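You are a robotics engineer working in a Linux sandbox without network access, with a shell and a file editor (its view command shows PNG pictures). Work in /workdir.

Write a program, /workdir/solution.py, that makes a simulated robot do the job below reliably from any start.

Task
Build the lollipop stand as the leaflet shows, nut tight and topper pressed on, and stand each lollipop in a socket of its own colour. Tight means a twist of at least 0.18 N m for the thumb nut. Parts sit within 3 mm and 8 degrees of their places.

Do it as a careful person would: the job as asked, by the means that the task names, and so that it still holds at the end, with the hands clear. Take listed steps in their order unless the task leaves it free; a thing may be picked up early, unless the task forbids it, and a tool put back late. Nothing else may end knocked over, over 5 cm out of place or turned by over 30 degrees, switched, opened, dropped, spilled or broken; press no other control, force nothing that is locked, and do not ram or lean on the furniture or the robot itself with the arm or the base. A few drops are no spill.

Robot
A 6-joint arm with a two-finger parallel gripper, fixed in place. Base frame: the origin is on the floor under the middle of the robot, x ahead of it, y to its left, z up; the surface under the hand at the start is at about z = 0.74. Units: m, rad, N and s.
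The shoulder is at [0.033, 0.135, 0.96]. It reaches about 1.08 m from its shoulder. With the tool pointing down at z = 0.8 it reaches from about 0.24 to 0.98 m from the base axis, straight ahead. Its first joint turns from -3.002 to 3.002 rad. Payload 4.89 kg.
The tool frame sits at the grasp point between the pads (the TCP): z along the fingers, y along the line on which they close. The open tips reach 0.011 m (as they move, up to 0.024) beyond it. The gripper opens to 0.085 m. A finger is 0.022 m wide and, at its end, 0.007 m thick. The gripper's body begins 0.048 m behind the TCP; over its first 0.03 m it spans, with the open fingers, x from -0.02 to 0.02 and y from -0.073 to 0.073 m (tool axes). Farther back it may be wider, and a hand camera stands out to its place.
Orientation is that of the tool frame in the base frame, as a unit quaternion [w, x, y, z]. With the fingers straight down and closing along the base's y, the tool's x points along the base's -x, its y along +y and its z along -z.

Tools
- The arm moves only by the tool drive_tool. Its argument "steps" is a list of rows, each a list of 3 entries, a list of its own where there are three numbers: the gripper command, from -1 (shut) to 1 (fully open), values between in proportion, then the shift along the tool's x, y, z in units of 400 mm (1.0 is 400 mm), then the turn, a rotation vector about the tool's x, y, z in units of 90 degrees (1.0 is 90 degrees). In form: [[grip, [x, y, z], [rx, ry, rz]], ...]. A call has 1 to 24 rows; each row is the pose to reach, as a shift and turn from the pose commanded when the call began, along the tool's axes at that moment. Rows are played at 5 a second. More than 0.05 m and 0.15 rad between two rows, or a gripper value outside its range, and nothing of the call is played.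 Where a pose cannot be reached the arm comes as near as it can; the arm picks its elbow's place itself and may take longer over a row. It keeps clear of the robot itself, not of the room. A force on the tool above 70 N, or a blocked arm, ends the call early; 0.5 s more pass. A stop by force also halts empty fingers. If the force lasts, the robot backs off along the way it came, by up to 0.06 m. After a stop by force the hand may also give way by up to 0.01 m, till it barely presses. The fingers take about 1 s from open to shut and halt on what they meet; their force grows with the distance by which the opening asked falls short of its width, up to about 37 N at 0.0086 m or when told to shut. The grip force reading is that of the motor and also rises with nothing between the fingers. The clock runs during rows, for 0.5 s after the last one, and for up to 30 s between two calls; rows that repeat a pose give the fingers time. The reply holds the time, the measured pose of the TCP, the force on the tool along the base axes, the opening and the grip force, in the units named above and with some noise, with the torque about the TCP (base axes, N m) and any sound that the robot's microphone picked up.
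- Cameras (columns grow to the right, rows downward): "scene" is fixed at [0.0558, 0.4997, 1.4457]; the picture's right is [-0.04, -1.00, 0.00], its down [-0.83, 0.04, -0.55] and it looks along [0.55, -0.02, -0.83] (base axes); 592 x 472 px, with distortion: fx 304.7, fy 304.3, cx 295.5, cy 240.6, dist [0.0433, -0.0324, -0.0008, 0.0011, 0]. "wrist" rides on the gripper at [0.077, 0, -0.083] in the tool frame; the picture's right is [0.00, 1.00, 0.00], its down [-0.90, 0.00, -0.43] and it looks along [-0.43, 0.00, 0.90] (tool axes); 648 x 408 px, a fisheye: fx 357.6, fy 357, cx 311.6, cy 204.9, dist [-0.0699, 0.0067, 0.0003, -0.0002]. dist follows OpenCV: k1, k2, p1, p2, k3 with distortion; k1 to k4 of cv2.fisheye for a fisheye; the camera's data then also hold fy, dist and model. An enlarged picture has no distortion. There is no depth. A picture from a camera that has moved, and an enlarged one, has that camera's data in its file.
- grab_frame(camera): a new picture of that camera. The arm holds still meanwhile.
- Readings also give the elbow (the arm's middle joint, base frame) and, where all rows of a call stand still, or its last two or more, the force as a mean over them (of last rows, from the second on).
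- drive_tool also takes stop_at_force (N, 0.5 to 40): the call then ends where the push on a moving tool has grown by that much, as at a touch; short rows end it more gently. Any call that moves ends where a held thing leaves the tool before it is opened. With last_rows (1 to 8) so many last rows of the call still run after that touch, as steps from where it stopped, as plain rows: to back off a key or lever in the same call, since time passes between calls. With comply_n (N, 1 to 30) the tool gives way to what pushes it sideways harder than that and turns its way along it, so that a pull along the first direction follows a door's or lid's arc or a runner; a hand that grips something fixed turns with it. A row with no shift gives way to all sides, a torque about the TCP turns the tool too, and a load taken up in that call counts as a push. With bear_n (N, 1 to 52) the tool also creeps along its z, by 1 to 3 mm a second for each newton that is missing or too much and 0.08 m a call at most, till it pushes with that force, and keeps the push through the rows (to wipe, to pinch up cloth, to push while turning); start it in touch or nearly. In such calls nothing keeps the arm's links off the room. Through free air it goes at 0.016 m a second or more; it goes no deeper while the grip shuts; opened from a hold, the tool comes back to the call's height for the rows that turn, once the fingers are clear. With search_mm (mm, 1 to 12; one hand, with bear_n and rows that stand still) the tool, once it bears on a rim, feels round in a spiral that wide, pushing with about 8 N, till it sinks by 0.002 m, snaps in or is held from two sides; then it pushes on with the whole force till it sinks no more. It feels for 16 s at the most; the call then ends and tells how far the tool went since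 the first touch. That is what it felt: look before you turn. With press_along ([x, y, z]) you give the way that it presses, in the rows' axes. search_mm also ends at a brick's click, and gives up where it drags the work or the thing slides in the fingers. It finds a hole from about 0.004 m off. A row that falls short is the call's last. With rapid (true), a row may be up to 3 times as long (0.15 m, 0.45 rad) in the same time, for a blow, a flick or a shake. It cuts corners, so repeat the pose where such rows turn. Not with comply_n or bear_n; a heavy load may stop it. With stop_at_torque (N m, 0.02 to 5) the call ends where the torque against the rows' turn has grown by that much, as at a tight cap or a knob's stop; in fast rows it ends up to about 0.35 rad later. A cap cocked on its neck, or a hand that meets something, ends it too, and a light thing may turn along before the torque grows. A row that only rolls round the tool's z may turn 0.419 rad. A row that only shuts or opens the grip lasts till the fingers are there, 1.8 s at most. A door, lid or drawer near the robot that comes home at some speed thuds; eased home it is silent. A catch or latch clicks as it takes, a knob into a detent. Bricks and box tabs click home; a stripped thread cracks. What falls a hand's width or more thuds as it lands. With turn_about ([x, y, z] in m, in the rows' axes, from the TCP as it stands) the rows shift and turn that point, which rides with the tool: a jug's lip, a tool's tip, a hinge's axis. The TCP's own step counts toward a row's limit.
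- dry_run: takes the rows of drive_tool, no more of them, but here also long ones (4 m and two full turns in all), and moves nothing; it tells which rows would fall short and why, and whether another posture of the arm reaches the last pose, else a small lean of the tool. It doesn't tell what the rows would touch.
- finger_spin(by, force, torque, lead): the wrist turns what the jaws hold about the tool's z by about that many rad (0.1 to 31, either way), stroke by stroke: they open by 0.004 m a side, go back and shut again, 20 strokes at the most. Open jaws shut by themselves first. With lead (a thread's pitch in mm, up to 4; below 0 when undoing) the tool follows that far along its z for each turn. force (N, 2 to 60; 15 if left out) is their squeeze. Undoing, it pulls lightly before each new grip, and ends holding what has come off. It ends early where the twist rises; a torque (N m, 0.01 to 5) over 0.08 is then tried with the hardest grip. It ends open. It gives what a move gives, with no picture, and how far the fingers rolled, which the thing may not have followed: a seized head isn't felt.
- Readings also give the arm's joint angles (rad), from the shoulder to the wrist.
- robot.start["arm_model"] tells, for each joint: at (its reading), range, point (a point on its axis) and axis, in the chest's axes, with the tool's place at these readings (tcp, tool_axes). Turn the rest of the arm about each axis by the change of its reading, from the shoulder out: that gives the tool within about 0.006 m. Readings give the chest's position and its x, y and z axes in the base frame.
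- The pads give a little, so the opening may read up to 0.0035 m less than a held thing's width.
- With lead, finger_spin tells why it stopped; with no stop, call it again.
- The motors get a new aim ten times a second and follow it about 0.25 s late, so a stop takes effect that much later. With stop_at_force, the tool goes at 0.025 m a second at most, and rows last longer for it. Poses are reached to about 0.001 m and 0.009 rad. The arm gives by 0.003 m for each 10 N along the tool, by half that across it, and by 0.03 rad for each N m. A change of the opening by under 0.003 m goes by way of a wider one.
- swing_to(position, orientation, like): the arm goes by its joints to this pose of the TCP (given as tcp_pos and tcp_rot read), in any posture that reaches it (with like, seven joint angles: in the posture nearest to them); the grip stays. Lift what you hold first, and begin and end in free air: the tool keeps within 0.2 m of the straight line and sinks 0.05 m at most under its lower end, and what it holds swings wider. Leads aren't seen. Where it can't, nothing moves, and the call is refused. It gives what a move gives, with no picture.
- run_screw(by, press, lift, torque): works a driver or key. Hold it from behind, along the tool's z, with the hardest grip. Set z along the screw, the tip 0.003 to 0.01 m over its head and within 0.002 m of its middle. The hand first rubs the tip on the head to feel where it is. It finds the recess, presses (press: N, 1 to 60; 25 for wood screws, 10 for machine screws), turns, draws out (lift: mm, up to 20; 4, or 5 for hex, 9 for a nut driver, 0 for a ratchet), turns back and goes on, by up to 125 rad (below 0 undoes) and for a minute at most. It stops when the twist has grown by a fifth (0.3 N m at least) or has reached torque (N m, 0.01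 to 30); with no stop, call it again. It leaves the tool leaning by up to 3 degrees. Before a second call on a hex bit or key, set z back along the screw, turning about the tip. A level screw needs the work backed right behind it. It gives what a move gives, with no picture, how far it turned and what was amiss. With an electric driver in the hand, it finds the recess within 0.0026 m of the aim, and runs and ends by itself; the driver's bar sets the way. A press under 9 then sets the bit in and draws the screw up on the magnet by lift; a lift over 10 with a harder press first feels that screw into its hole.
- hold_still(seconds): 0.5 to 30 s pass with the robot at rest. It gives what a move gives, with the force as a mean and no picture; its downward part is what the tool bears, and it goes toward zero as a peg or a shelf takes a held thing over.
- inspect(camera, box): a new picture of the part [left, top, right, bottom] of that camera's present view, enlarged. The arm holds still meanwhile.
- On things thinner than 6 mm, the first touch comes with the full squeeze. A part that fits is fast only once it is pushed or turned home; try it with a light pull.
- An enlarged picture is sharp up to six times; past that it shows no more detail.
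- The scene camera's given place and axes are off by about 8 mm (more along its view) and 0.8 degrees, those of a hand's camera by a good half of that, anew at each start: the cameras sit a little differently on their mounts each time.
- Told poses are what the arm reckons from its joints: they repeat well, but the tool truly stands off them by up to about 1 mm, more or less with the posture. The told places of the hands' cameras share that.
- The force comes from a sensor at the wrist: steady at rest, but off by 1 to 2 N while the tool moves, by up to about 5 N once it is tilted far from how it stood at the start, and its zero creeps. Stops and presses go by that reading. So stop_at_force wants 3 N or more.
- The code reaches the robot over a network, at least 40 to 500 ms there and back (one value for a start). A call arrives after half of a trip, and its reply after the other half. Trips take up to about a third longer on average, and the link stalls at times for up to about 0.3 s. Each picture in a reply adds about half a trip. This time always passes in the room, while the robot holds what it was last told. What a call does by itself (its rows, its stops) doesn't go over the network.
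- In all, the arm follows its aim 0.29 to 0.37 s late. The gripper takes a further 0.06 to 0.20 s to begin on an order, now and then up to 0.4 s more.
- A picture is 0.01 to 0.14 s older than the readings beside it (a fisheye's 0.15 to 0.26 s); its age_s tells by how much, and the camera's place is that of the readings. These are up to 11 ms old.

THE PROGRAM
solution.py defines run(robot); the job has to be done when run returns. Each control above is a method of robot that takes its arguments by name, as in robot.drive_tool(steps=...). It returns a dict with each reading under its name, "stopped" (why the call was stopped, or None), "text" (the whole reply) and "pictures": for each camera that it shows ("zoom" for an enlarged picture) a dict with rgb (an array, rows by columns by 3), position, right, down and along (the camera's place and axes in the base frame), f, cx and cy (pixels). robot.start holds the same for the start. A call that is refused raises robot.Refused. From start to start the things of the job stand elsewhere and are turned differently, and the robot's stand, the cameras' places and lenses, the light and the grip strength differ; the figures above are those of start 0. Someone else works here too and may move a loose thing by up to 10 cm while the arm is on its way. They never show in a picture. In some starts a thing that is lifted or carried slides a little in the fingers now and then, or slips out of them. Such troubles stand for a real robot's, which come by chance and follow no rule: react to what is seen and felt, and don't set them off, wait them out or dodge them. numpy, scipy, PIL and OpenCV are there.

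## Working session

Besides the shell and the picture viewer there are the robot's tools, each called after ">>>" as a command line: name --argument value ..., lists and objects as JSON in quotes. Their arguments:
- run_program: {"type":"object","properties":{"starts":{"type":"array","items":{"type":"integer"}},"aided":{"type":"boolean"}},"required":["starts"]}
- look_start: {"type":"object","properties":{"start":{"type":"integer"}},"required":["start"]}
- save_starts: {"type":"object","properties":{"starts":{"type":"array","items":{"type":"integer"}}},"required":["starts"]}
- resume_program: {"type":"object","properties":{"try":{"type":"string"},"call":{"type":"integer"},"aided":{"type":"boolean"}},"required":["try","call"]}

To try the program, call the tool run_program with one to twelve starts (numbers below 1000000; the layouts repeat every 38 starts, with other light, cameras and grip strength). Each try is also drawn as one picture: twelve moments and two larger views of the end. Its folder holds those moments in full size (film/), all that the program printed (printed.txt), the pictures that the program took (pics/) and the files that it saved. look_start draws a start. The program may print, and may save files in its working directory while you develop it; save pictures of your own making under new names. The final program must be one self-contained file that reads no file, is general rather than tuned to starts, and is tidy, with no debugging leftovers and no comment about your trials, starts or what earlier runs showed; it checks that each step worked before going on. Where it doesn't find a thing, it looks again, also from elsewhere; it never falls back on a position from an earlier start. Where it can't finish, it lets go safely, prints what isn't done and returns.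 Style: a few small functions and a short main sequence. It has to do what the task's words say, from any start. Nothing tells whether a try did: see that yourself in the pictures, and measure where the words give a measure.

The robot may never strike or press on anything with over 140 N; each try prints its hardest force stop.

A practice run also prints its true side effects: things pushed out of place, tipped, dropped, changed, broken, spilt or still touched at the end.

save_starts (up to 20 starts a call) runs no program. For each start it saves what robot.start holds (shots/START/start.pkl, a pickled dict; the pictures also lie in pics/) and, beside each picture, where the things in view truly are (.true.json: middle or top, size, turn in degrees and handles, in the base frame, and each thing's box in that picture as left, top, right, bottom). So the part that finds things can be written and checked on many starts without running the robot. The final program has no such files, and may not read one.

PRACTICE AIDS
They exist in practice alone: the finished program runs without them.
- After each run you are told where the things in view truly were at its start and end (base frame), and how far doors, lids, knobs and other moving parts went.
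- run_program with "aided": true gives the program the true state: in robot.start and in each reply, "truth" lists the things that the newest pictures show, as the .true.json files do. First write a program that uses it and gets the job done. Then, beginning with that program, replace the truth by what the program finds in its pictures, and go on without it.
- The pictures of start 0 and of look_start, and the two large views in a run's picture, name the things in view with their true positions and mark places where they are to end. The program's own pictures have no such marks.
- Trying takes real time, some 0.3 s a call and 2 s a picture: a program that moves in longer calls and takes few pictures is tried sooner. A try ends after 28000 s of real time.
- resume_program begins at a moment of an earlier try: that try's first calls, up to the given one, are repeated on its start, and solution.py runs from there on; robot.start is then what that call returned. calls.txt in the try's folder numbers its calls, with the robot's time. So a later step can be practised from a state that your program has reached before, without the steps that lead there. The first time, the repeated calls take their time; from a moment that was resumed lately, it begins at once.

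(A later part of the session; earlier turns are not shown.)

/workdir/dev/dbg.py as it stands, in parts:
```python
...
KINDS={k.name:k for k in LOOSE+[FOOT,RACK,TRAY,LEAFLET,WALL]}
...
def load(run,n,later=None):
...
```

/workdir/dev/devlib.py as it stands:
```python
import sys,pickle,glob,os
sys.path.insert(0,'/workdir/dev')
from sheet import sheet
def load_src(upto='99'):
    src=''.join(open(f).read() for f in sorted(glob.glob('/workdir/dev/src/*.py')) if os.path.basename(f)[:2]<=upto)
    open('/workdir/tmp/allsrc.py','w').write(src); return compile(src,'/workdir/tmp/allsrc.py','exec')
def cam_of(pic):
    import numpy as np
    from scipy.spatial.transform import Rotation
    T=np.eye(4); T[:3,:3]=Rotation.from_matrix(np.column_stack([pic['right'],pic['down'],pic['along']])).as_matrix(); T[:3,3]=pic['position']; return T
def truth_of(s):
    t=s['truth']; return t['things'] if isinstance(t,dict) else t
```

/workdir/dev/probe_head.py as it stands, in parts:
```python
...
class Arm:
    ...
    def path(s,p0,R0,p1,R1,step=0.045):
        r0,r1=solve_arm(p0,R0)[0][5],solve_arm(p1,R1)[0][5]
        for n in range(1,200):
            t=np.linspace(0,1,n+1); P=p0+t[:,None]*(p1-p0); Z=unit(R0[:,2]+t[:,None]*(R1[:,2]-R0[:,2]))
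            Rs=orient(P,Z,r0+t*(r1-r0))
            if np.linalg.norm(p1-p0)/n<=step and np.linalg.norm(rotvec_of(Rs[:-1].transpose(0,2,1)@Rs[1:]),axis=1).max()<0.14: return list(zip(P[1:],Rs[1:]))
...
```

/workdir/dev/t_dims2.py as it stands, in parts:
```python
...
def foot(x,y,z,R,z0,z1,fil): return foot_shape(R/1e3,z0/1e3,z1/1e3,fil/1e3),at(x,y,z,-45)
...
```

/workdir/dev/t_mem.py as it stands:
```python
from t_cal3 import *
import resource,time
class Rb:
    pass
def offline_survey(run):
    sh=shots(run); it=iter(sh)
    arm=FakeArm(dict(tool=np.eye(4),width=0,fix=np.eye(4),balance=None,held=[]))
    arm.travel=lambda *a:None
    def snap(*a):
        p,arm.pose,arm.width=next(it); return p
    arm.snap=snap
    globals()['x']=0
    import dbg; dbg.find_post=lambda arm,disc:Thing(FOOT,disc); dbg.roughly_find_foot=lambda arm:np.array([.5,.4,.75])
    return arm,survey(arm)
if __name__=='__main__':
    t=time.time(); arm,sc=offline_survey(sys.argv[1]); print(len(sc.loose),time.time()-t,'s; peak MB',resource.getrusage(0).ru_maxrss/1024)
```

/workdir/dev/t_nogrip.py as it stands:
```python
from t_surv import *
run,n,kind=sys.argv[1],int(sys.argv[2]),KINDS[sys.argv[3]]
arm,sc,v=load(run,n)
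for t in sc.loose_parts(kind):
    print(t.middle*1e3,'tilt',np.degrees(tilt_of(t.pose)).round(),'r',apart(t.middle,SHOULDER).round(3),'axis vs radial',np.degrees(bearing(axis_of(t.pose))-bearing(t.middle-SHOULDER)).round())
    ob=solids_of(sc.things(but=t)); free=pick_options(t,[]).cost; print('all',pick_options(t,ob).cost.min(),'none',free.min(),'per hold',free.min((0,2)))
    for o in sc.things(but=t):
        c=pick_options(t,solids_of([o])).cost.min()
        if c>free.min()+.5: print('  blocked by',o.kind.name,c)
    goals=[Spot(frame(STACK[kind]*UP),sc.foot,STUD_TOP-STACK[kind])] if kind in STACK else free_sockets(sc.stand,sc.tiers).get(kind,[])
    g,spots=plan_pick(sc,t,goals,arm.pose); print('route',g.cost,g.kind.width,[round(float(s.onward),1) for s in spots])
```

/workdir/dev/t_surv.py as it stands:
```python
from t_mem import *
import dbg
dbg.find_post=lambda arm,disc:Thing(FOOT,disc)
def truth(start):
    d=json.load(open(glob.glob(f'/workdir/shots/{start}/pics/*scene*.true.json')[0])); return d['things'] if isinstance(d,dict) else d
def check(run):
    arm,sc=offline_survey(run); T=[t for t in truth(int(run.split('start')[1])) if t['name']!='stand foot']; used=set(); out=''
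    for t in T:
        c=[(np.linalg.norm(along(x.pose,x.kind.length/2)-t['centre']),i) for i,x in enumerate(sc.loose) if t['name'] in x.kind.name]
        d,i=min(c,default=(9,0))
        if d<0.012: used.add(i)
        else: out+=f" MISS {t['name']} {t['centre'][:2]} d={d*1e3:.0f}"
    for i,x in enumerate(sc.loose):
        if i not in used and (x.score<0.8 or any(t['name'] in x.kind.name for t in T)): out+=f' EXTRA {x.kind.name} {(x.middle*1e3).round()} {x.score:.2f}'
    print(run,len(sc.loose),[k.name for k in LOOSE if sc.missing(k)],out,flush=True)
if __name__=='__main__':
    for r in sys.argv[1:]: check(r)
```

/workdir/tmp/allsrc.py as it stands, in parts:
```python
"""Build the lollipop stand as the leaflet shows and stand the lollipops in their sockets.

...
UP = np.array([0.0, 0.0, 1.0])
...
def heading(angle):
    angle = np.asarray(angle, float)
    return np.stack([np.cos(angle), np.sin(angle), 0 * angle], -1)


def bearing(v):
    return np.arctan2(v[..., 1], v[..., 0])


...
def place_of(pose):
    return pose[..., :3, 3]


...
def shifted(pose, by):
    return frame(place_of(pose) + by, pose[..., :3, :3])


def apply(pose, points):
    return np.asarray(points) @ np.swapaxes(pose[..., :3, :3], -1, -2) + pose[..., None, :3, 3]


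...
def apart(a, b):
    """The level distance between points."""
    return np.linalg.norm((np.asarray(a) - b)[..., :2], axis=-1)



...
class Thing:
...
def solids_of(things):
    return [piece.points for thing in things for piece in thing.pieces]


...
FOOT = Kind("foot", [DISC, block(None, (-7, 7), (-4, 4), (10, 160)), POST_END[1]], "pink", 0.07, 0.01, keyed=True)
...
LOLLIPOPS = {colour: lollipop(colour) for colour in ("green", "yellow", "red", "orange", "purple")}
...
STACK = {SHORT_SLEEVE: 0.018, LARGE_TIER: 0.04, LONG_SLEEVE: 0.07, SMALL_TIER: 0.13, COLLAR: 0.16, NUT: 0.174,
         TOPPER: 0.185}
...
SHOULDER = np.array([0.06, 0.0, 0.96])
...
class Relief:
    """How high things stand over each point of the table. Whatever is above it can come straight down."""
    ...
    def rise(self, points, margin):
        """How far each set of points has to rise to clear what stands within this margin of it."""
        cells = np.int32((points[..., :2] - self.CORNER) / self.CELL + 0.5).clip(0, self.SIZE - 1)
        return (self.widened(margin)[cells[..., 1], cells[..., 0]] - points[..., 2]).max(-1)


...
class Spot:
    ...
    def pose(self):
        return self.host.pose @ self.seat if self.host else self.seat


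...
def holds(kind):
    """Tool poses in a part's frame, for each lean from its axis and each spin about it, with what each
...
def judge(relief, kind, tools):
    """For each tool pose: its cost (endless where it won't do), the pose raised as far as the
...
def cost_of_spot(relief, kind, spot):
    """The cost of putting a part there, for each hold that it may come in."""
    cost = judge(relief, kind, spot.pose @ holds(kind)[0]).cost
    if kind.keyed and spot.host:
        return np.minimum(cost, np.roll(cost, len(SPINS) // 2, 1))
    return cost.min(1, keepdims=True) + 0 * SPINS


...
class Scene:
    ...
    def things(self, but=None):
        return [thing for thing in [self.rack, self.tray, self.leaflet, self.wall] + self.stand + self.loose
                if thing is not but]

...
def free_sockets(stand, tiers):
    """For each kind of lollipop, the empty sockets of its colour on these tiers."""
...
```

```bash
cd /workdir/dev; grep -nE 'PICK|!!|grasp|left' ../runs/030_start14/log.txt | sed -e 's/ lollipop/-l/g' | cut -c1-140 | tail -75 | head -56; python3 t_nogrip.py 030_start14 111 "green lollipop"
```

```text
145:[ 399  986.0]   #89 left yellow-l at goal
146:[ 399  986.0] PICK yellow-l [550. 205. 753.] tilt 83 goals 1
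148:[ 402 1000.4]    grasp  cost 12.7 gap 41 lean [80.  0.] tool tilt 4
154:[ 415 1024.6]   #93 left yellow-l at halt
155:[ 415 1024.6] PICK yellow-l [246. 526. 753.] tilt 81 goals 1
157:[ 418 1030.6]    grasp  cost 4.5 gap 45 lean [30. -0.] tool tilt 52
164:[ 431 1056.2]   #98 left yellow-l at goal
165:[ 431 1056.2] PICK red-l [620. 319. 761.] tilt 81 goals 1
167:[ 436 1077.4]    grasp  cost 15.2 gap 41 lean [ 78. -31.] tool tilt 10
172:[ 449 1101.4]   #102 left red-l at halt
173:[ 449 1101.4] PICK red-l [466. 346. 753.] tilt 83 goals 1
175:[ 452 1107.7]    grasp  cost 4.5 gap 45 lean [30.  0.] tool tilt 52
182:[ 464 1131.2]   #107 left red-l at goal
183:[ 464 1131.2] PICK green-l [777. 118. 753.] tilt 83 goals 1
185:[ 468 1150.1]    grasp BY STICK cost 30.5 gap 22 lean [80.  0.] tool tilt 3
191:[ 481 1174.2]   #111 left green-l at halt
192:[ 481 1174.2] PICK green-l [464. 371. 753.] tilt 83 goals 1
194:[ 484 1185.6]    grasp BY STICK cost 30.2 gap 22 lean [80.  0.] tool tilt 3
200:[ 497 1207.5]   #115 left green-l at halt
201:[ 497 1207.5] PICK green-l [465. 371. 754.] tilt 82 goals 1
203:[ 500 1221.6]    grasp BY STICK cost 30.4 gap 22 lean [80.  0.] tool tilt 2
208:[ 513 1243.5]   #119 left green-l at halt
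209:[ 513 1243.5] PICK green-l [464. 371. 754.] tilt 82 goals 1
211:[ 516 1258.3]    grasp BY STICK cost 30.5 gap 22 lean [80. -0.] tool tilt 2
216:[ 529 1280.3]   #123 left green-l at halt
217:[ 529 1280.3] PICK green-l [464. 371. 754.] tilt 83 goals 1
219:[ 532 1295.1]    grasp BY STICK cost 30.2 gap 22 lean [80.  0.] tool tilt 3
225:[ 545 1317.6]   #127 left green-l at halt
226:[ 545 1317.6] PICK green-l [464. 371. 753.] tilt 82 goals 1
228:[ 548 1332.3]    grasp BY STICK cost 30.4 gap 22 lean [80.  0.] tool tilt 2
234:[ 561 1354.3]   #131 left green-l at halt
235:[ 561 1354.3] PICK green-l [464. 371. 753.] tilt 82 goals 1
237:[ 564 1369.3]    grasp BY STICK cost 30.5 gap 22 lean [80. -0.] tool tilt 2
242:[ 577 1391.2]   #135 left green-l at halt
243:[ 577 1391.2] PICK green-l [464. 371. 754.] tilt 83 goals 1
245:[ 580 1405.8]    grasp BY STICK cost 30.4 gap 22 lean [80. -0.] tool tilt 2
250:[ 593 1428.3]   #139 left green-l at halt
251:[ 593 1428.3] PICK green-l [465. 371. 754.] tilt 83 goals 1
253:[ 596 1439.9]    grasp BY STICK cost 30.4 gap 22 lean [80. -0.] tool tilt 3
259:[ 609 1461.7]   #143 left green-l at halt
260:[ 609 1461.7] PICK green-l [464. 370. 754.] tilt 82 goals 1
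262:[ 612 1473.8]    grasp BY STICK cost 30.5 gap 22 lean [80. -0.] tool tilt 3
268:[ 625 1495.2]   #147 left green-l at halt
269:[ 625 1495.2] PICK green-l [463. 371. 753.] tilt 82 goals 1
271:[ 628 1507.0]    grasp BY STICK cost 30.6 gap 22 lean [80.  0.] tool tilt 2
277:[ 641 1529.1]   #151 left green-l at halt
278:[ 641 1529.1] PICK green-l [464. 371. 754.] tilt 83 goals 1
280:[ 644 1540.8]    grasp BY STICK cost 30.4 gap 22 lean [80.  0.] tool tilt 3
286:[ 657 1563.2]   #155 left green-l at halt
287:[ 657 1563.2] !! TROUBLE the green-l was set down too often
291:[ 669 1587.1] PICK purple-l [864. 213. 754.] tilt 82 goals 2
293:[ 672 1600.4]    grasp  cost 4.1 gap 45 lean [50.  0.] tool tilt 31
300:[ 685 1625.9]   #165 left purple-l at goal
301:[ 685 1625.9] PICK orange-l [620. 123. 753.] tilt 84 goals 2
303:[ 688 1636.5]    grasp  cost 4.0 gap 45 lean [50.  0.] tool tilt 32
310:[ 700 1659.2]   #170 left orange-l at goal
```

```bash
cd /workdir/dev; cat t_surv.py | head -20; cat > t_goal.py <<'E'
from t_surv import *
run,n,kind=sys.argv[1],int(sys.argv[2]),KINDS[sys.argv[3]]
arm,sc,v=load(run,n)
print('foot',place_of(sc.foot.pose)*1e3, 'r',apart(sc.foot.middle,SHOULDER))
for g in free_sockets(sc.stand,sc.tiers).get(kind,[]):
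    p=place_of(g.pose); print('goal',p*1e3,'angle from radial',np.degrees(bearing(p-sc.foot.middle)-bearing(sc.foot.middle-SHOULDER)).round())
    f=lambda things: cost_of_spot(Relief(solids_of(things)),kind,g)[:,0]
    print('all',f(sc.things()))
    for o in sc.things():
        c=f([t for t in sc.things() if t is not o])
        if c.min()<f(sc.things()).min()-.5: print(' without',o.kind.name,o.middle*1e3,c.min())
    print('stand only',f(sc.stand).min(), 'bare stand',f([t for t in sc.stand if not t.kind.is_lollipop]).min(), 'bare+fixtures',f([t for t in sc.things() if not t.kind.is_lollipop]).min())
E
python3 t_goal.py 030_start14 115 "green lollipop"; python3 dbg.py 030_start14 156 157 158 159 160
```

```text
from t_mem import *
import dbg
dbg.find_post=lambda arm,disc:Thing(FOOT,disc)
def truth(start):
    d=json.load(open(glob.glob(f'/workdir/shots/{start}/pics/*scene*.true.json')[0])); return d['things'] if isinstance(d,dict) else d
def check(run):
    arm,sc=offline_survey(run); T=[t for t in truth(int(run.split('start')[1])) if t['name']!='stand foot']; used=set(); out=''
    for t in T:
        c=[(np.linalg.norm(along(x.pose,x.kind.length/2)-t['centre']),i) for i,x in enumerate(sc.loose) if t['name'] in x.kind.name]
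        d,i=min(c,default=(9,0))
        if d<0.012: used.add(i)
        else: out+=f" MISS {t['name']} {t['centre'][:2]} d={d*1e3:.0f}"
    for i,x in enumerate(sc.loose):
        if i not in used and (x.score<0.8 or any(t['name'] in x.kind.name for t in T)): out+=f' EXTRA {x.kind.name} {(x.middle*1e3).round()} {x.score:.2f}'
    print(run,len(sc.loose),[k.name for k in LOOSE if sc.missing(k)],out,flush=True)
if __name__=='__main__':
    for r in sys.argv[1:]: check(r)
foot [568.7 555.2 740.3] r 0.7530151021109658
goal [619.4 611.7 785.3] angle from radial 1.0
all [inf inf inf inf inf inf inf inf inf inf inf inf inf inf inf inf inf inf inf inf inf inf inf inf inf inf inf inf inf inf inf inf inf inf inf inf inf inf inf inf inf inf inf inf inf inf]
 without leaflet [770.5 475.1 740.1] 1.2532627950019073
 without small tier [568.8 554.8 874.9] 0.4718099367053581
 without topper [568.5 555.1 977.3] 0.00040912929153174183
stand only 1.2532627950019073 bare stand 1.2532627950019073 bare+fixtures inf
```

View /workdir/tmp/a.png

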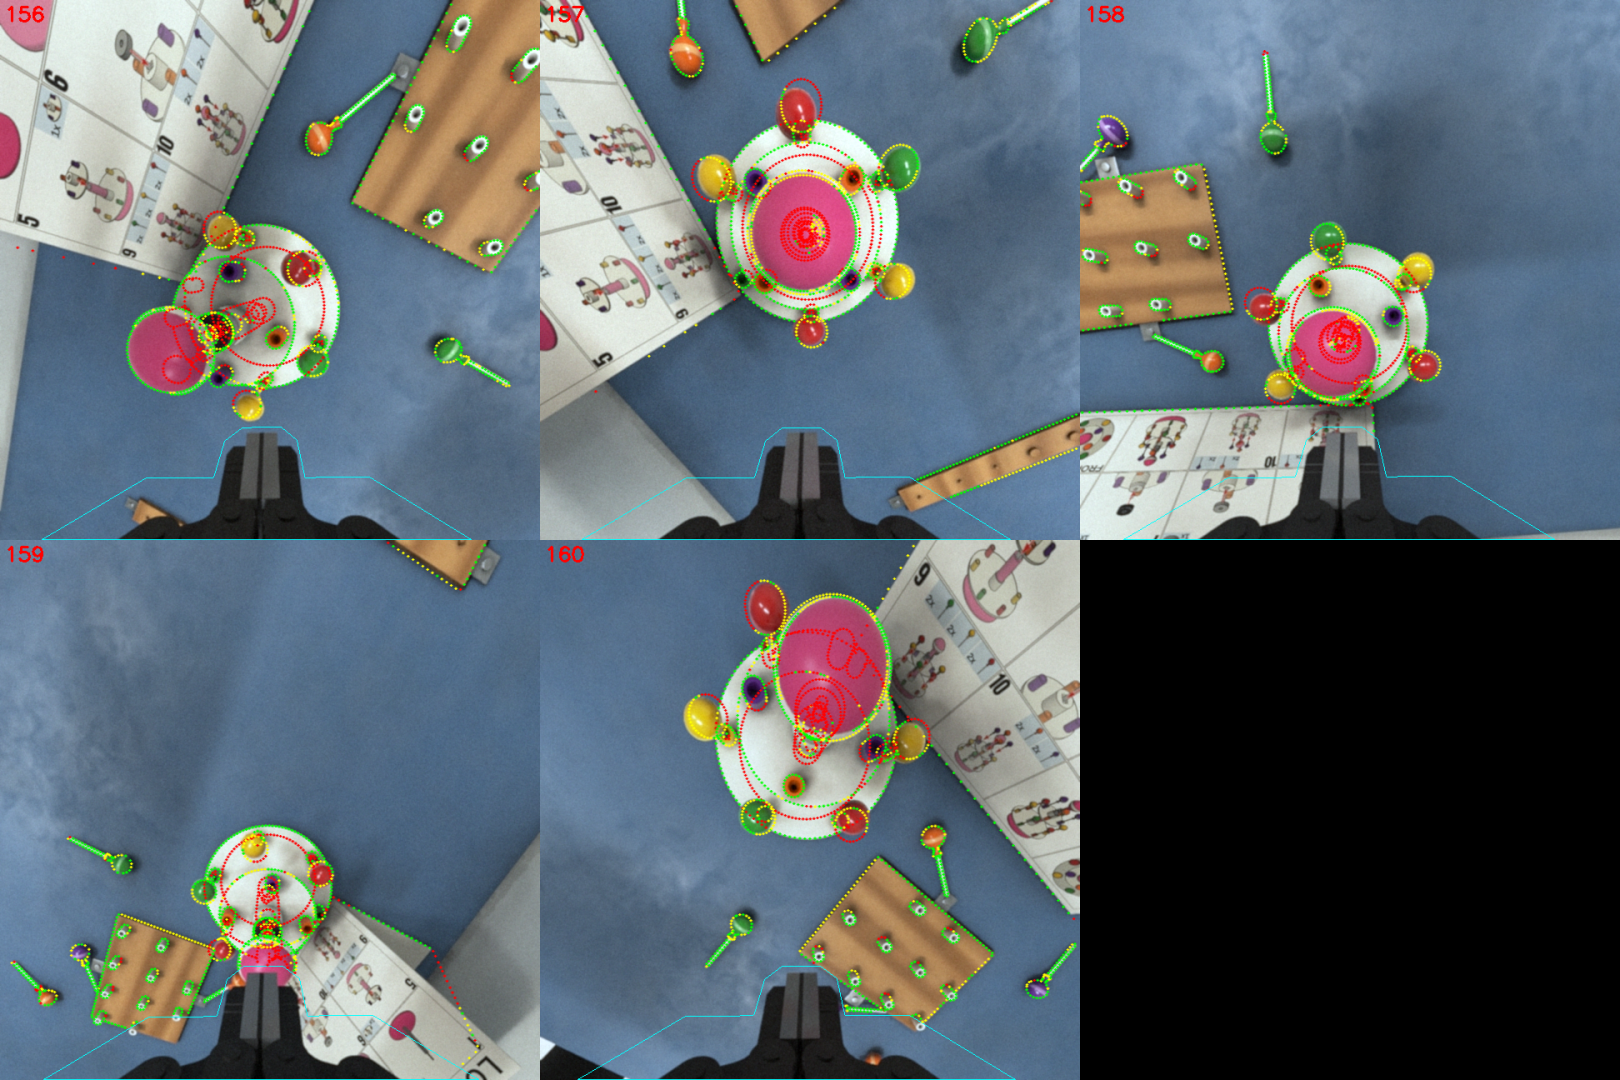

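```bash
cd /workdir/runs/030_start14; ls . film | head -40
```

```text
.:
calls.txt
film
film.png
log.txt
pics
printed.txt
shots
solution.py

film:
00_0s.png
01_41s.png
02_125s.png
03_185s.png
04_260s.png
05_366s.png
06_678s.png
07_931s.png
08_1150s.png
09_1348s.png
10_1659s.png
11_1906s.png
```

```bash
cd /workdir/dev; head -8 ../runs/030_start14/log.txt | cut -c1-220; python3 - <<'E'
import json,glob
for s in (14,35):
    d=json.load(open(glob.glob(f'/workdir/shots/{s}/pics/*scene*.true.json')[0])); d=d['things'] if isinstance(d,dict) else d
    print([ (t['name'],t['centre']) for t in d if 'foot' in t['name'] or 'leaf' in t['name'] or 'rack' in t['name']], len(d))
E
cat t_mem.py | head -30; ls ../runs | grep -o 'start[0-9]*' | sort -u | tr '\n' ' '; for d in ../runs/0{15,23,24,25,26,27,30}_*; do echo $(basename $d) $(grep -o 'scene: foot [^]]*]' $d/log.txt | head -1) $(python3 -c "
import json,glob,sys
s=int('$d'.split('start')[1])%38
d=json.load(open(glob.glob(f'/workdir/shots/{s}/pics/*scene*.true.json')[0])); d=d['things'] if isinstance(d,dict) else d
print([t['centre'][:2] for t in d if 'foot' in t['name']])"); done
```

```text
[   1    4.9] ['stopped', 'text', 'clock', 'tcp_pos', 'tcp_rot', 'contact_force', 'wrist_torque', 'width', 'gripper_force', 'joint angles', 'elbow', "joints allow a turn about the tool's z of", 'chest position', 'chest a
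[  27   53.1]   #13 post s 0.98 [-0.5  0.3 -0. ] turned -66.8
[  27   53.1] scene: foot [494.6 558.7 739.7] yaw 113.2 0.98 fixtures [0.79, 0.55, 0.65] loose 17 [] fix [ 3.2 -1.  -2.3] [-0.2 -0.2  0.4]
[  27   53.1] PICK short sleeve [272. 586. 751.] tilt 1 goals 1
[  29   85.8]   #14 confirm short sleeve s 0.99 moved [-0.9  0.3  0.1] tilt 1
[  30   88.0]    grasp  cost 2.2 gap 45 lean [40.  0.] tool tilt 40
[  34   95.8]   #15 hold s [0.73] grip [ 3.2 -0.3 16.1] lean [40.7  0.3] tip moved [ 0.3 -0.6  0.2] w 26.3
[  36   99.3]   #16 hold s [0.78] grip [ 3.1  0.1 16.1] lean [41.   0.5] tip moved [-0.1  0.4 -0.1] w 26.3
[('stand foot', [0.495, 0.559, 0.837])] 16
[('stand foot', [0.445, 0.339, 0.837])] 16
from t_cal3 import *
import resource,time
class Rb:
    pass
def offline_survey(run):
    sh=shots(run); it=iter(sh)
    arm=FakeArm(dict(tool=np.eye(4),width=0,fix=np.eye(4),balance=None,held=[]))
    arm.travel=lambda *a:None
    def snap(*a):
        p,arm.pose,arm.width=next(it); return p
    arm.snap=snap
    globals()['x']=0
    import dbg; dbg.find_post=lambda arm,disc:Thing(FOOT,disc); dbg.roughly_find_foot=lambda arm:np.array([.5,.4,.75])
    return arm,survey(arm)
if __name__=='__main__':
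    t=time.time(); arm,sc=offline_survey(sys.argv[1]); print(len(sc.loose),time.time()-t,'s; peak MB',resource.getrusage(0).ru_maxrss/1024)
start0 start1 start10 start11 start12 start13 start14 start15 start16 start17 start18 start19 start2 start20 start21 start27 start29 start3 start30 start31 start33 start35 start4 start5 start6 start7 start8 start9 015_start0 scene: foot [551.7 480.2 739.6] [[0.552, 0.481]]
015_start1 scene: foot [452.1 400.9 737.8] [[0.453, 0.401]]
015_start2 scene: foot [448.3 306.2 739.1] [[0.449, 0.306]]
015_start35 scene: foot [446.2 339.5 740.2] [[0.445, 0.339]]
015_start5 scene: foot [572.7 378.1 739.2] [[0.573, 0.377]]
023_start1 scene: foot [452.2 400.9 738.2] [[0.453, 0.401]]
023_start2 scene: foot [448.1 306.2 739. ] [[0.449, 0.306]]
023_start29 scene: foot [546.9 500.3 739.6] [[0.548, 0.5]]
023_start35 scene: foot [446. 339.2 740.3] [[0.445, 0.339]]
023_start6 scene: foot [379.4 466.9 740.7] [[0.379, 0.467]]
024_start1 [[0.453, 0.401]]
025_start10 scene: foot [415.7 474.5 741.4] [[0.415, 0.474]]
025_start29 scene: foot [546.8 500.3 739.6] [[0.548, 0.5]]
025_start35 scene: foot [446.1 339.2 739.9] [[0.445, 0.339]]
025_start7 scene: foot [294.2 442.7 738.8] [[0.293, 0.443]]
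025_start8 scene: foot [ 665.4 -159.5 741.3] [[0.665, -0.159]]
026_start10 [[0.415, 0.474]]
026_start11 [[0.5, 0.481]]
026_start12 [[0.532, 0.493]]
026_start13 [[0.376, 0.383]]
026_start14 [[0.495, 0.559]]
026_start16 [[0.324, 0.356]]
026_start17 [[0.501, 0.359]]
026_start18 [[0.382, 0.345]]
026_start21 [[0.484, 0.532]]
026_start8 [[0.665, -0.159]]
027_start10 scene: foot [415.2 473.3 740.8] [[0.415, 0.474]]
027_start12 scene: foot [532.2 493.4 740. ] [[0.532, 0.493]]
027_start16 scene: foot [323.6 355.3 737.4] [[0.324, 0.356]]
027_start18 scene: foot [383. 345. 739.5] [[0.382, 0.345]]
027_start3 scene: foot [563.7 511.4 740.1] [[0.564, 0.511]]
027_start33 scene: foot [587.2 445.6 739.6] [[0.587, 0.445]]
027_start4 scene: foot [ 615.3 -383. 740. ] [[0.615, -0.383]]
027_start7 scene: foot [293.4 442.7 739.2] [[0.293, 0.443]]
030_start10 scene: foot [415. 473.4 741.6] [[0.415, 0.474]]
030_start13 scene: foot [375.1 382.8 739.8] [[0.376, 0.383]]
030_start14 scene: foot [494.6 558.7 739.7] [[0.495, 0.559]]
030_start16 scene: foot [324. 355.3 737.6] [[0.324, 0.356]]
030_start18 scene: foot [382.7 344.8 740. ] [[0.382, 0.345]]
030_start3 scene: foot [563.8 511.4 739.9] [[0.564, 0.511]]
030_start4 scene: foot [ 614.4 -384.1 739.2] [[0.615, -0.383]]
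030_start9 scene: foot [481.8 553.4 741.7] [[0.482, 0.554]]grep: ../runs/026_start10/log.txt: No such file or directory
grep: ../runs/026_start11/log.txt: No such file or directory
grep: ../runs/026_start12/log.txt: No such file or directory
grep: ../runs/026_start13/log.txt: No such file or directory
grep: ../runs/026_start14/log.txt: No such file or directory
grep: ../runs/026_start16/log.txt: No such file or directory
grep: ../runs/026_start17/log.txt: No such file or directory
grep: ../runs/026_start18/log.txt: No such file or directory
grep: ../runs/026_start21/log.txt: No such file or directory
grep: ../runs/026_start8/log.txt: No such file or directory
```

```bash
cd /workdir/dev; grep -nE 'PICK|!!|find_stand|host foot|left' ../runs/030_start14/log.txt | sed -e 's/ lollipop/-l/g' -e 's/array//g' | cut -c1-170 | head -34; grep -l 'foot is not where' ../runs/*/log.txt; for d in ../runs/0{15,23,25,27,30}_*; do echo $(basename $d) $(grep -n -m1 -A0 'foot is not where' $d/log.txt | cut -c1-20) $(grep -B12 -m1 'foot is not where' $d/log.txt | grep PICK | tail -1 | cut -c14-50); done | grep PICK
```

```text
4:[  27   53.1] PICK short sleeve [272. 586. 751.] tilt 1 goals 1
9:[  36   99.3] !! TROUBLE the foot is not where it was
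10:[  36   99.3]        host foot [0. 0. 0.] turn [0. 0. 0.] s [0.1]
11:[  53  140.3]   #21 find_stand [0.05, 0.9] [(([74. , -4.1,  0.3]), -0.1)]
15:[  56  146.9] PICK short sleeve [149. 538. 751.] tilt 0 goals 1
20:[  65  168.3]        host foot [-0.1 -0.5  0. ] turn [ 0.  -0.  -0.1] s [0.95, 0.95]
23:[  72  186.9]   #26 left short sleeve at goal
24:[  72  186.9] PICK orange-l [617. 462. 753.] tilt 82 goals 0
31:[  88  223.0]   #30 left orange-l at halt
32:[  88  223.0] PICK large tier [332. 407. 745.] tilt 0 goals 1
37:[  97  244.8]        host foot [-0.2 -0.2 -0.1] turn [-0. -0.  0.] s [0.84, 1.0]
40:[ 104  262.9]   #34 left large tier at goal
41:[ 104  262.9] PICK long sleeve [333. 614. 770.] tilt 0 goals 1
46:[ 113  281.2]        host foot [ 0.4 -0.   0.2] turn [-0. -0. -0.] s [0.82, 0.67]
49:[ 120  298.2]   #38 left long sleeve at goal
50:[ 120  298.2] PICK small tier [427. 764. 745.] tilt 0 goals 1
55:[ 129  316.4]        host foot [0.3 0.1 0.1] turn [-0.  -0.   0.3] s [0.95, 0.0]
58:[ 135  330.1]   #42 left small tier at goal
59:[ 135  330.1] PICK collar [210. 473. 745.] tilt 0 goals 1
64:[ 144  348.6]        host foot [-0.  -0.2  0. ] turn [ 0.  -0.  -0.2] s [0.8, 0.77]
67:[ 149  358.8]   #46 left collar at goal
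68:[ 149  358.8] PICK topper [245. 824. 800.] tilt 0 goals 0
75:[ 163  388.6]   #50 left topper at halt
76:[ 163  388.6] PICK thumb nut [316. 933. 745.] tilt 175 goals 1
79:[ 166  399.2] !! TROUBLE the thumb nut is not where it was
80:[ 179  427.7]   #56 find_stand [0.89, 0.94, 0.79] [(([0.6, 0.3, 0.3]), 0.2), (([-0. ,  0.1,  0.5]), 0.2), (([0.4, 0.3, 0.2]), 0.2)]
83:[ 182  436.9] PICK thumb nut [316. 931. 749.] tilt 0 goals 1
88:[ 191  456.6]        host foot [-0.6  0.2 -0.3] turn [-0.  -0.   0.1] s [0.86, 0.44]
91:[ 196  466.4]   #61 left thumb nut at goal
96:[ 322  812.4]   #66 find_stand [0.72, 0.93, 0.77] [(([ 0.9, -0.3, -0.1]), -4.8), (([ 1. , -0.1, -0.1]), -4.7), (([ 0.7, -0.1, -0.5]), -6.2)]
98:[ 322  812.4] PICK topper [120. 537. 793.] tilt 1 goals 1
103:[ 331  834.8]        host foot [-0.4  0.9  0.1] turn [-0.  -0.  -0.1] s [0.76, 0.56]
107:[ 337  846.5]   #70 left topper at goal
108:[ 337  846.5] PICK red-l [508. 361. 753.] tilt 83 goals 2
../runs/027_start18/log.txt
../runs/030_start14/log.txt
027_start18 9:[ 36 84.7] !! T PICK short sleeve [ 66. 731. 751.] t
030_start14 9:[ 36 99.3] !! T PICK short sleeve [272. 586. 751.] t
```

```bash
cd /workdir/dev; cat > t_foot2.py <<'E'
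from t_surv import *
import time
runs={}
for d in sorted(glob.glob('/workdir/runs/0[123][0-9]_*')):
    if os.path.exists(d+'/shots/014.pkl') and int(os.path.basename(d)[:3])>=15 and int(os.path.basename(d)[:3]) not in (24,28,29): runs[int(d.split('start')[1])]=os.path.basename(d)
rng=np.random.default_rng(0)
def hardest(sc,pose):
    s=copy(sc); s.foot=Thing(FOOT,pose); kind=LOLLIPOPS['red']
    stand=[Thing(part, shifted(pose, height * UP)) for part, height in STACK.items()]
    relief=Relief(solids_of(stand+[sc.leaflet,sc.wall]))
    spots=[sp for v in free_sockets([],stand).values() for sp in v]
    return max(judge(relief,kind,sp.pose@holds(kind)[0][2:10,::2]).cost.min() for sp in spots)
for s,run in runs.items():
    try: arm,sc,v=load(run,14)
    except Exception as e: print(s,run,e); continue
    if sc is None: continue
    t=time.time(); out=[hardest(sc,sc.foot.pose)]; t=time.time()-t
    rel=Relief(solids_of([sc.rack,sc.tray,sc.leaflet]))
    for a in np.arange(8)*np.pi/4:
        p=shifted(sc.foot.pose,0.09*heading(a))
        out.append(hardest(sc,p) if rel.rise(place_of(p)[None],0.072)<0.002 else -1)
    loc=apply(inv(sc.leaflet.pose),place_of(sc.foot.pose))[0]
    print(s,'r %.2f'%apart(sc.foot.middle,SHOULDER),'leaflet frame',(loc[:2]*1e3).round(),np.array(out),'%.2fs'%t,flush=True)
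E
python3 t_foot2.py
```

```text
0 r 0.69 leaflet frame [-271. -239.] [ 0.3  0.9  inf  0.8  0.3  0.3  1.   0.4 -1. ] 0.15s
1 r 0.56 leaflet frame [-195. -348.] [0.8 0.8 0.8 0.8 0.8 0.9 1.  0.9 1. ] 0.10s
2 r 0.49 leaflet frame [-163. -294.] [ 1.  -1.   1.   0.4  0.5  inf  1.3  1.1 -1. ] 0.11s
35 r 0.51 leaflet frame [-275. -389.] [ inf -1.   inf  inf  inf  inf  inf  0.4  inf] 0.21s
5 r 0.64 leaflet frame [-259. -175.] [ 0.9 -1.   0.9  0.9  1.   0.9  0.4 -1.  -1. ] 0.14s
29 r 0.70 leaflet frame [-265. -272.] [ 1. -1. inf inf inf inf  1. -1. -1.] 0.17s
6 r 0.57 leaflet frame [-324. -230.] [inf 0.8 inf inf inf inf inf 1.5 1.1] 0.11s
10 r 0.59 leaflet frame [-273. -290.] [inf inf inf inf inf inf inf inf inf] 0.19s
7 r 0.50 leaflet frame [-325. -316.] [0.4 inf 1.  0.3 0.8 2.3 inf inf inf] 0.14s
8 r 0.63 leaflet frame [-293. -201.] [ 0.4  0.3  0.4  0.4  0.4  1.   1.  -1.   inf] 0.12s
13 r 0.50 leaflet frame [-218. -321.] [ inf -1.   1.1  1.   1.   inf  inf  inf -1. ] 0.20s
14 r 0.71 leaflet frame [-243. -155.] [0.4 inf inf inf inf inf 0.4 0.4 0.3] 0.13s
17 r 0.57 leaflet frame [-262. -216.] [ 1.   inf  0.4  1.   0.8  1.   inf  inf -1. ] 0.14s
21 r 0.68 leaflet frame [-195. -135.] [ inf -1.  -1.   inf  0.9  0.4  0.9 -1.  -1. ] 0.17s
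12 r 0.68 leaflet frame [-204. -234.] [ 1.  -1.   1.7  1.1  0.3  1.   0.4 -1.  -1. ] 0.11s
16 r 0.44 leaflet frame [-274. -371.] [inf -1. -1. -1. -1. -1. -1. -1. -1.] 0.16s
18 r 0.47 leaflet frame [-260. -322.] [ 1.1 -1.   0.9  inf  inf  inf  inf  2.4 -1. ] 0.18s
3 r 0.72 leaflet frame [-341. -209.] [0.3 inf inf inf 0.3 0.3 0.3 0.4 0.9] 0.10s
33 r 0.69 leaflet frame [-289. -204.] [ 0.9  inf  inf  0.8  0.8  0.8  0.8  inf -1. ] 0.16s
4 r 0.67 leaflet frame [-295. -219.] [ 1. inf inf inf  1.  1. -1. -1. -1.] 0.12s
9 r 0.70 leaflet frame [-370. -125.] [1.7 inf inf inf inf 1.2 inf 1.  1. ] 0.14s
```

```bash
cd /workdir/dev; sed -i 's/holds(kind)\[0\]\[2:10,::2\]/holds(kind)[0]/' t_foot2.py; python3 t_foot2.py
```

```text
0 r 0.69 leaflet frame [-271. -239.] [ 0.3  0.8  1.6  0.8  0.3  0.3  0.4  0.3 -1. ] 0.35s
1 r 0.56 leaflet frame [-195. -348.] [0.3 0.3 0.3 0.3 0.3 0.3 0.4 0.4 0.3] 0.32s
2 r 0.49 leaflet frame [-163. -294.] [ 0.3 -1.   0.3  0.3  0.4  1.9  1.3  0.3 -1. ] 0.37s
35 r 0.51 leaflet frame [-275. -389.] [ 1.1 -1.   1.1  1.   0.3  inf  1.1  0.4  0.3] 0.37s
5 r 0.64 leaflet frame [-259. -175.] [ 0.3 -1.   0.7  0.3  0.4  0.3  0.3 -1.  -1. ] 0.47s
29 r 0.70 leaflet frame [-265. -272.] [ 0.4 -1.   inf  inf  0.7  1.   0.4 -1.  -1. ] 0.46s
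6 r 0.57 leaflet frame [-324. -230.] [0.4 0.3 1.1 0.4 0.8 1.1 1.6 0.7 0.3] 0.44s
10 r 0.59 leaflet frame [-273. -290.] [0.4 0.4 1.1 1.1 0.3 1.1 0.4 0.3 1. ] 0.28s
7 r 0.50 leaflet frame [-325. -316.] [0.3 0.4 0.8 0.3 0.3 2.3 inf inf 1.1] 0.34s
8 r 0.63 leaflet frame [-293. -201.] [ 0.3  0.3  0.4  0.4  0.3  0.3  0.3 -1.   1. ] 0.46s
13 r 0.50 leaflet frame [-218. -321.] [ 0.7 -1.   0.4  0.3  0.8  2.6  inf  0.6 -1. ] 0.38s
14 r 0.71 leaflet frame [-243. -155.] [0.4 inf inf inf 1.1 1.1 0.4 0.4 0.3] 0.40s
17 r 0.57 leaflet frame [-262. -216.] [ 0.4  1.   0.4  0.3  0.3  0.4  0.4  1.1 -1. ] 0.31s
21 r 0.68 leaflet frame [-195. -135.] [ inf -1.  -1.   inf  0.3  0.3  0.4 -1.  -1. ] 0.44s
12 r 0.68 leaflet frame [-204. -234.] [ 0.4 -1.   1.5  0.6  0.3  0.3  0.4 -1.  -1. ] 0.31s
16 r 0.44 leaflet frame [-274. -371.] [inf -1. -1. -1. -1. -1. -1. -1. -1.] 0.26s
18 r 0.47 leaflet frame [-260. -322.] [ 0.8 -1.   0.8  0.3  1.2  inf  inf  1.9 -1. ] 0.33s
3 r 0.72 leaflet frame [-341. -209.] [0.3 inf inf inf 0.3 0.3 0.3 0.3 0.3] 0.38s
33 r 0.69 leaflet frame [-289. -204.] [ 0.7  inf  inf  0.8  0.8  0.8  0.7  0.7 -1. ] 0.32s
4 r 0.67 leaflet frame [-295. -219.] [ 0.8  1.9  1.1  1.1  0.8  0.8 -1.  -1.  -1. ] 0.40s
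9 r 0.70 leaflet frame [-370. -125.] [1.  inf inf inf 0.4 1.1 0.8 0.7 0.3] 0.46s
```

```bash
cd /workdir/dev; cat > t_foot3.py <<'E'
from t_surv import *
for run in sys.argv[1:]:
    arm,sc,v=load(run,14); pose=sc.foot.pose; kind=LOLLIPOPS['red']
    print(run,place_of(pose)*1e3,np.degrees(bearing(sc.leaflet.pose[:3,1])-bearing(sc.foot.middle-SHOULDER)))
    stand=[Thing(part, shifted(pose, height * UP)) for part, height in STACK.items()]
    for name,obs in (('with',stand+[sc.leaflet,sc.wall]),('without',stand)):
      relief=Relief(solids_of(obs)); print(name)
      for k,v in free_sockets([],stand).items():
        for sp in v:
            p=place_of(sp.pose); c=judge(relief,kind,sp.pose@holds(kind)[0]).cost
            if name=='with' or c.min()>0: print('  %-7s'%k.colour,'%5.0f'%np.degrees((bearing(p-sc.foot.middle)-bearing(sc.foot.middle-SHOULDER)+np.pi)%(2*np.pi)-np.pi),c.min(1)[:9],np.isfinite(c).sum(1)[:9])
      break
E
python3 t_foot3.py 026_start21 030_start16 030_start3
```

```text
026_start21 [483.1 532.1 739. ] -9.334606626699115
with
  red       -23 [inf inf inf inf inf inf inf inf inf] [0 0 0 0 0 0 0 0 0]
  red       157 [inf inf 0.1 0.3 1.3 1.7 2.3 inf inf] [0 0 3 3 3 3 3 0 0]
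  yellow     37 [inf inf 0.3 0.5 1.6 3.  inf inf inf] [0 0 3 3 3 1 0 0 0]
  yellow   -143 [inf inf 0.2 0.4 1.3 1.8 2.3 inf inf] [0 0 3 3 3 3 3 0 0]
  green      97 [inf inf 0.2 0.4 0.7 1.2 1.7 inf inf] [0 0 3 3 3 3 3 0 0]
  green     -83 [inf inf 0.3 0.5 0.8 1.2 1.8 inf inf] [0 0 3 3 3 3 3 0 0]
  purple     22 [0.1 0.7 0.3 0.5 2.7 inf inf inf inf] [4 4 4 3 1 0 0 0 0]
  purple   -158 [0.3 0.8 0.1 1.  1.3 1.8 2.3 inf inf] [4 4 4 3 3 2 2 0 0]
  orange    112 [0.3 0.8 0.2 1.  1.4 1.8 2.4 inf inf] [4 4 4 3 2 2 2 0 0]
  orange    -68 [0.1 0.8 0.3 1.2 1.5 1.9 2.5 inf inf] [4 4 4 3 2 2 2 0 0]
030_start16 [324.  355.3 737.6] -11.568211513633367
with
  red       -23 [inf inf 1.1 1.2 1.6 2.  inf inf inf] [0 0 1 1 1 1 0 0 0]
  red       157 [inf inf inf inf inf inf inf inf inf] [0 0 0 0 0 0 0 0 0]
  yellow     37 [inf inf 0.3 0.5 0.8 1.3 1.8 inf inf] [0 0 3 3 3 3 3 0 0]
  yellow   -143 [inf inf 0.2 0.4 0.9 1.9 2.6 inf inf] [0 0 3 3 3 2 2 0 0]
  green      97 [inf inf 0.2 0.4 0.7 1.2 1.7 inf inf] [0 0 3 3 3 3 3 0 0]
  green     -83 [inf inf 0.3 0.5 1.5 1.9 2.5 inf inf] [0 0 3 3 3 3 3 0 0]
  purple     22 [0.1 0.8 0.3 1.2 1.5 2.  2.5 inf inf] [4 4 4 4 2 2 2 0 0]
  purple   -158 [1.6 2.5 1.5 1.1 1.4 1.9 3.7 inf inf] [3 4 3 3 2 2 1 0 0]
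  orange    112 [0.8 1.2 0.7 1.2 1.6 1.8 2.4 inf inf] [4 4 4 3 2 2 2 0 0]
  orange    -68 [0.1 0.8 0.3 1.2 1.5 2.  2.5 inf inf] [4 4 4 4 3 2 2 0 0]
030_start3 [563.8 511.4 739.9] 0.31902080442633984
with
  red        87 [inf inf 0.2 0.4 0.7 1.2 1.7 inf inf] [0 0 3 3 3 3 3 0 0]
  red       -93 [inf inf 0.2 0.4 0.8 1.9 2.5 inf inf] [0 0 3 3 3 3 3 0 0]
  yellow    147 [inf inf 0.1 0.3 1.3 1.7 2.3 inf inf] [0 0 3 3 3 3 3 0 0]
  yellow    -33 [inf inf 0.3 1.1 inf inf inf inf inf] [0 0 3 4 0 0 0 0 0]
  green    -153 [inf inf 0.1 0.3 1.3 1.8 2.3 inf inf] [0 0 3 3 3 3 3 0 0]
  green      27 [inf inf 0.3 1.3 inf inf inf inf inf] [0 0 3 3 0 0 0 0 0]
  purple    132 [0.3 0.8 0.1 1.  1.3 1.8 2.3 inf inf] [4 4 4 4 3 3 3 0 0]
  purple    -48 [0.1 0.8 0.3 0.8 2.5 inf inf inf inf] [4 4 4 4 1 0 0 0 0]
  orange   -138 [0.3 0.8 0.2 1.  1.4 1.8 2.4 inf inf] [4 4 4 4 2 2 2 0 0]
  orange     42 [0.2 0.8 0.3 1.3 2.8 inf inf inf inf] [4 4 4 3 1 0 0 0 0]
```

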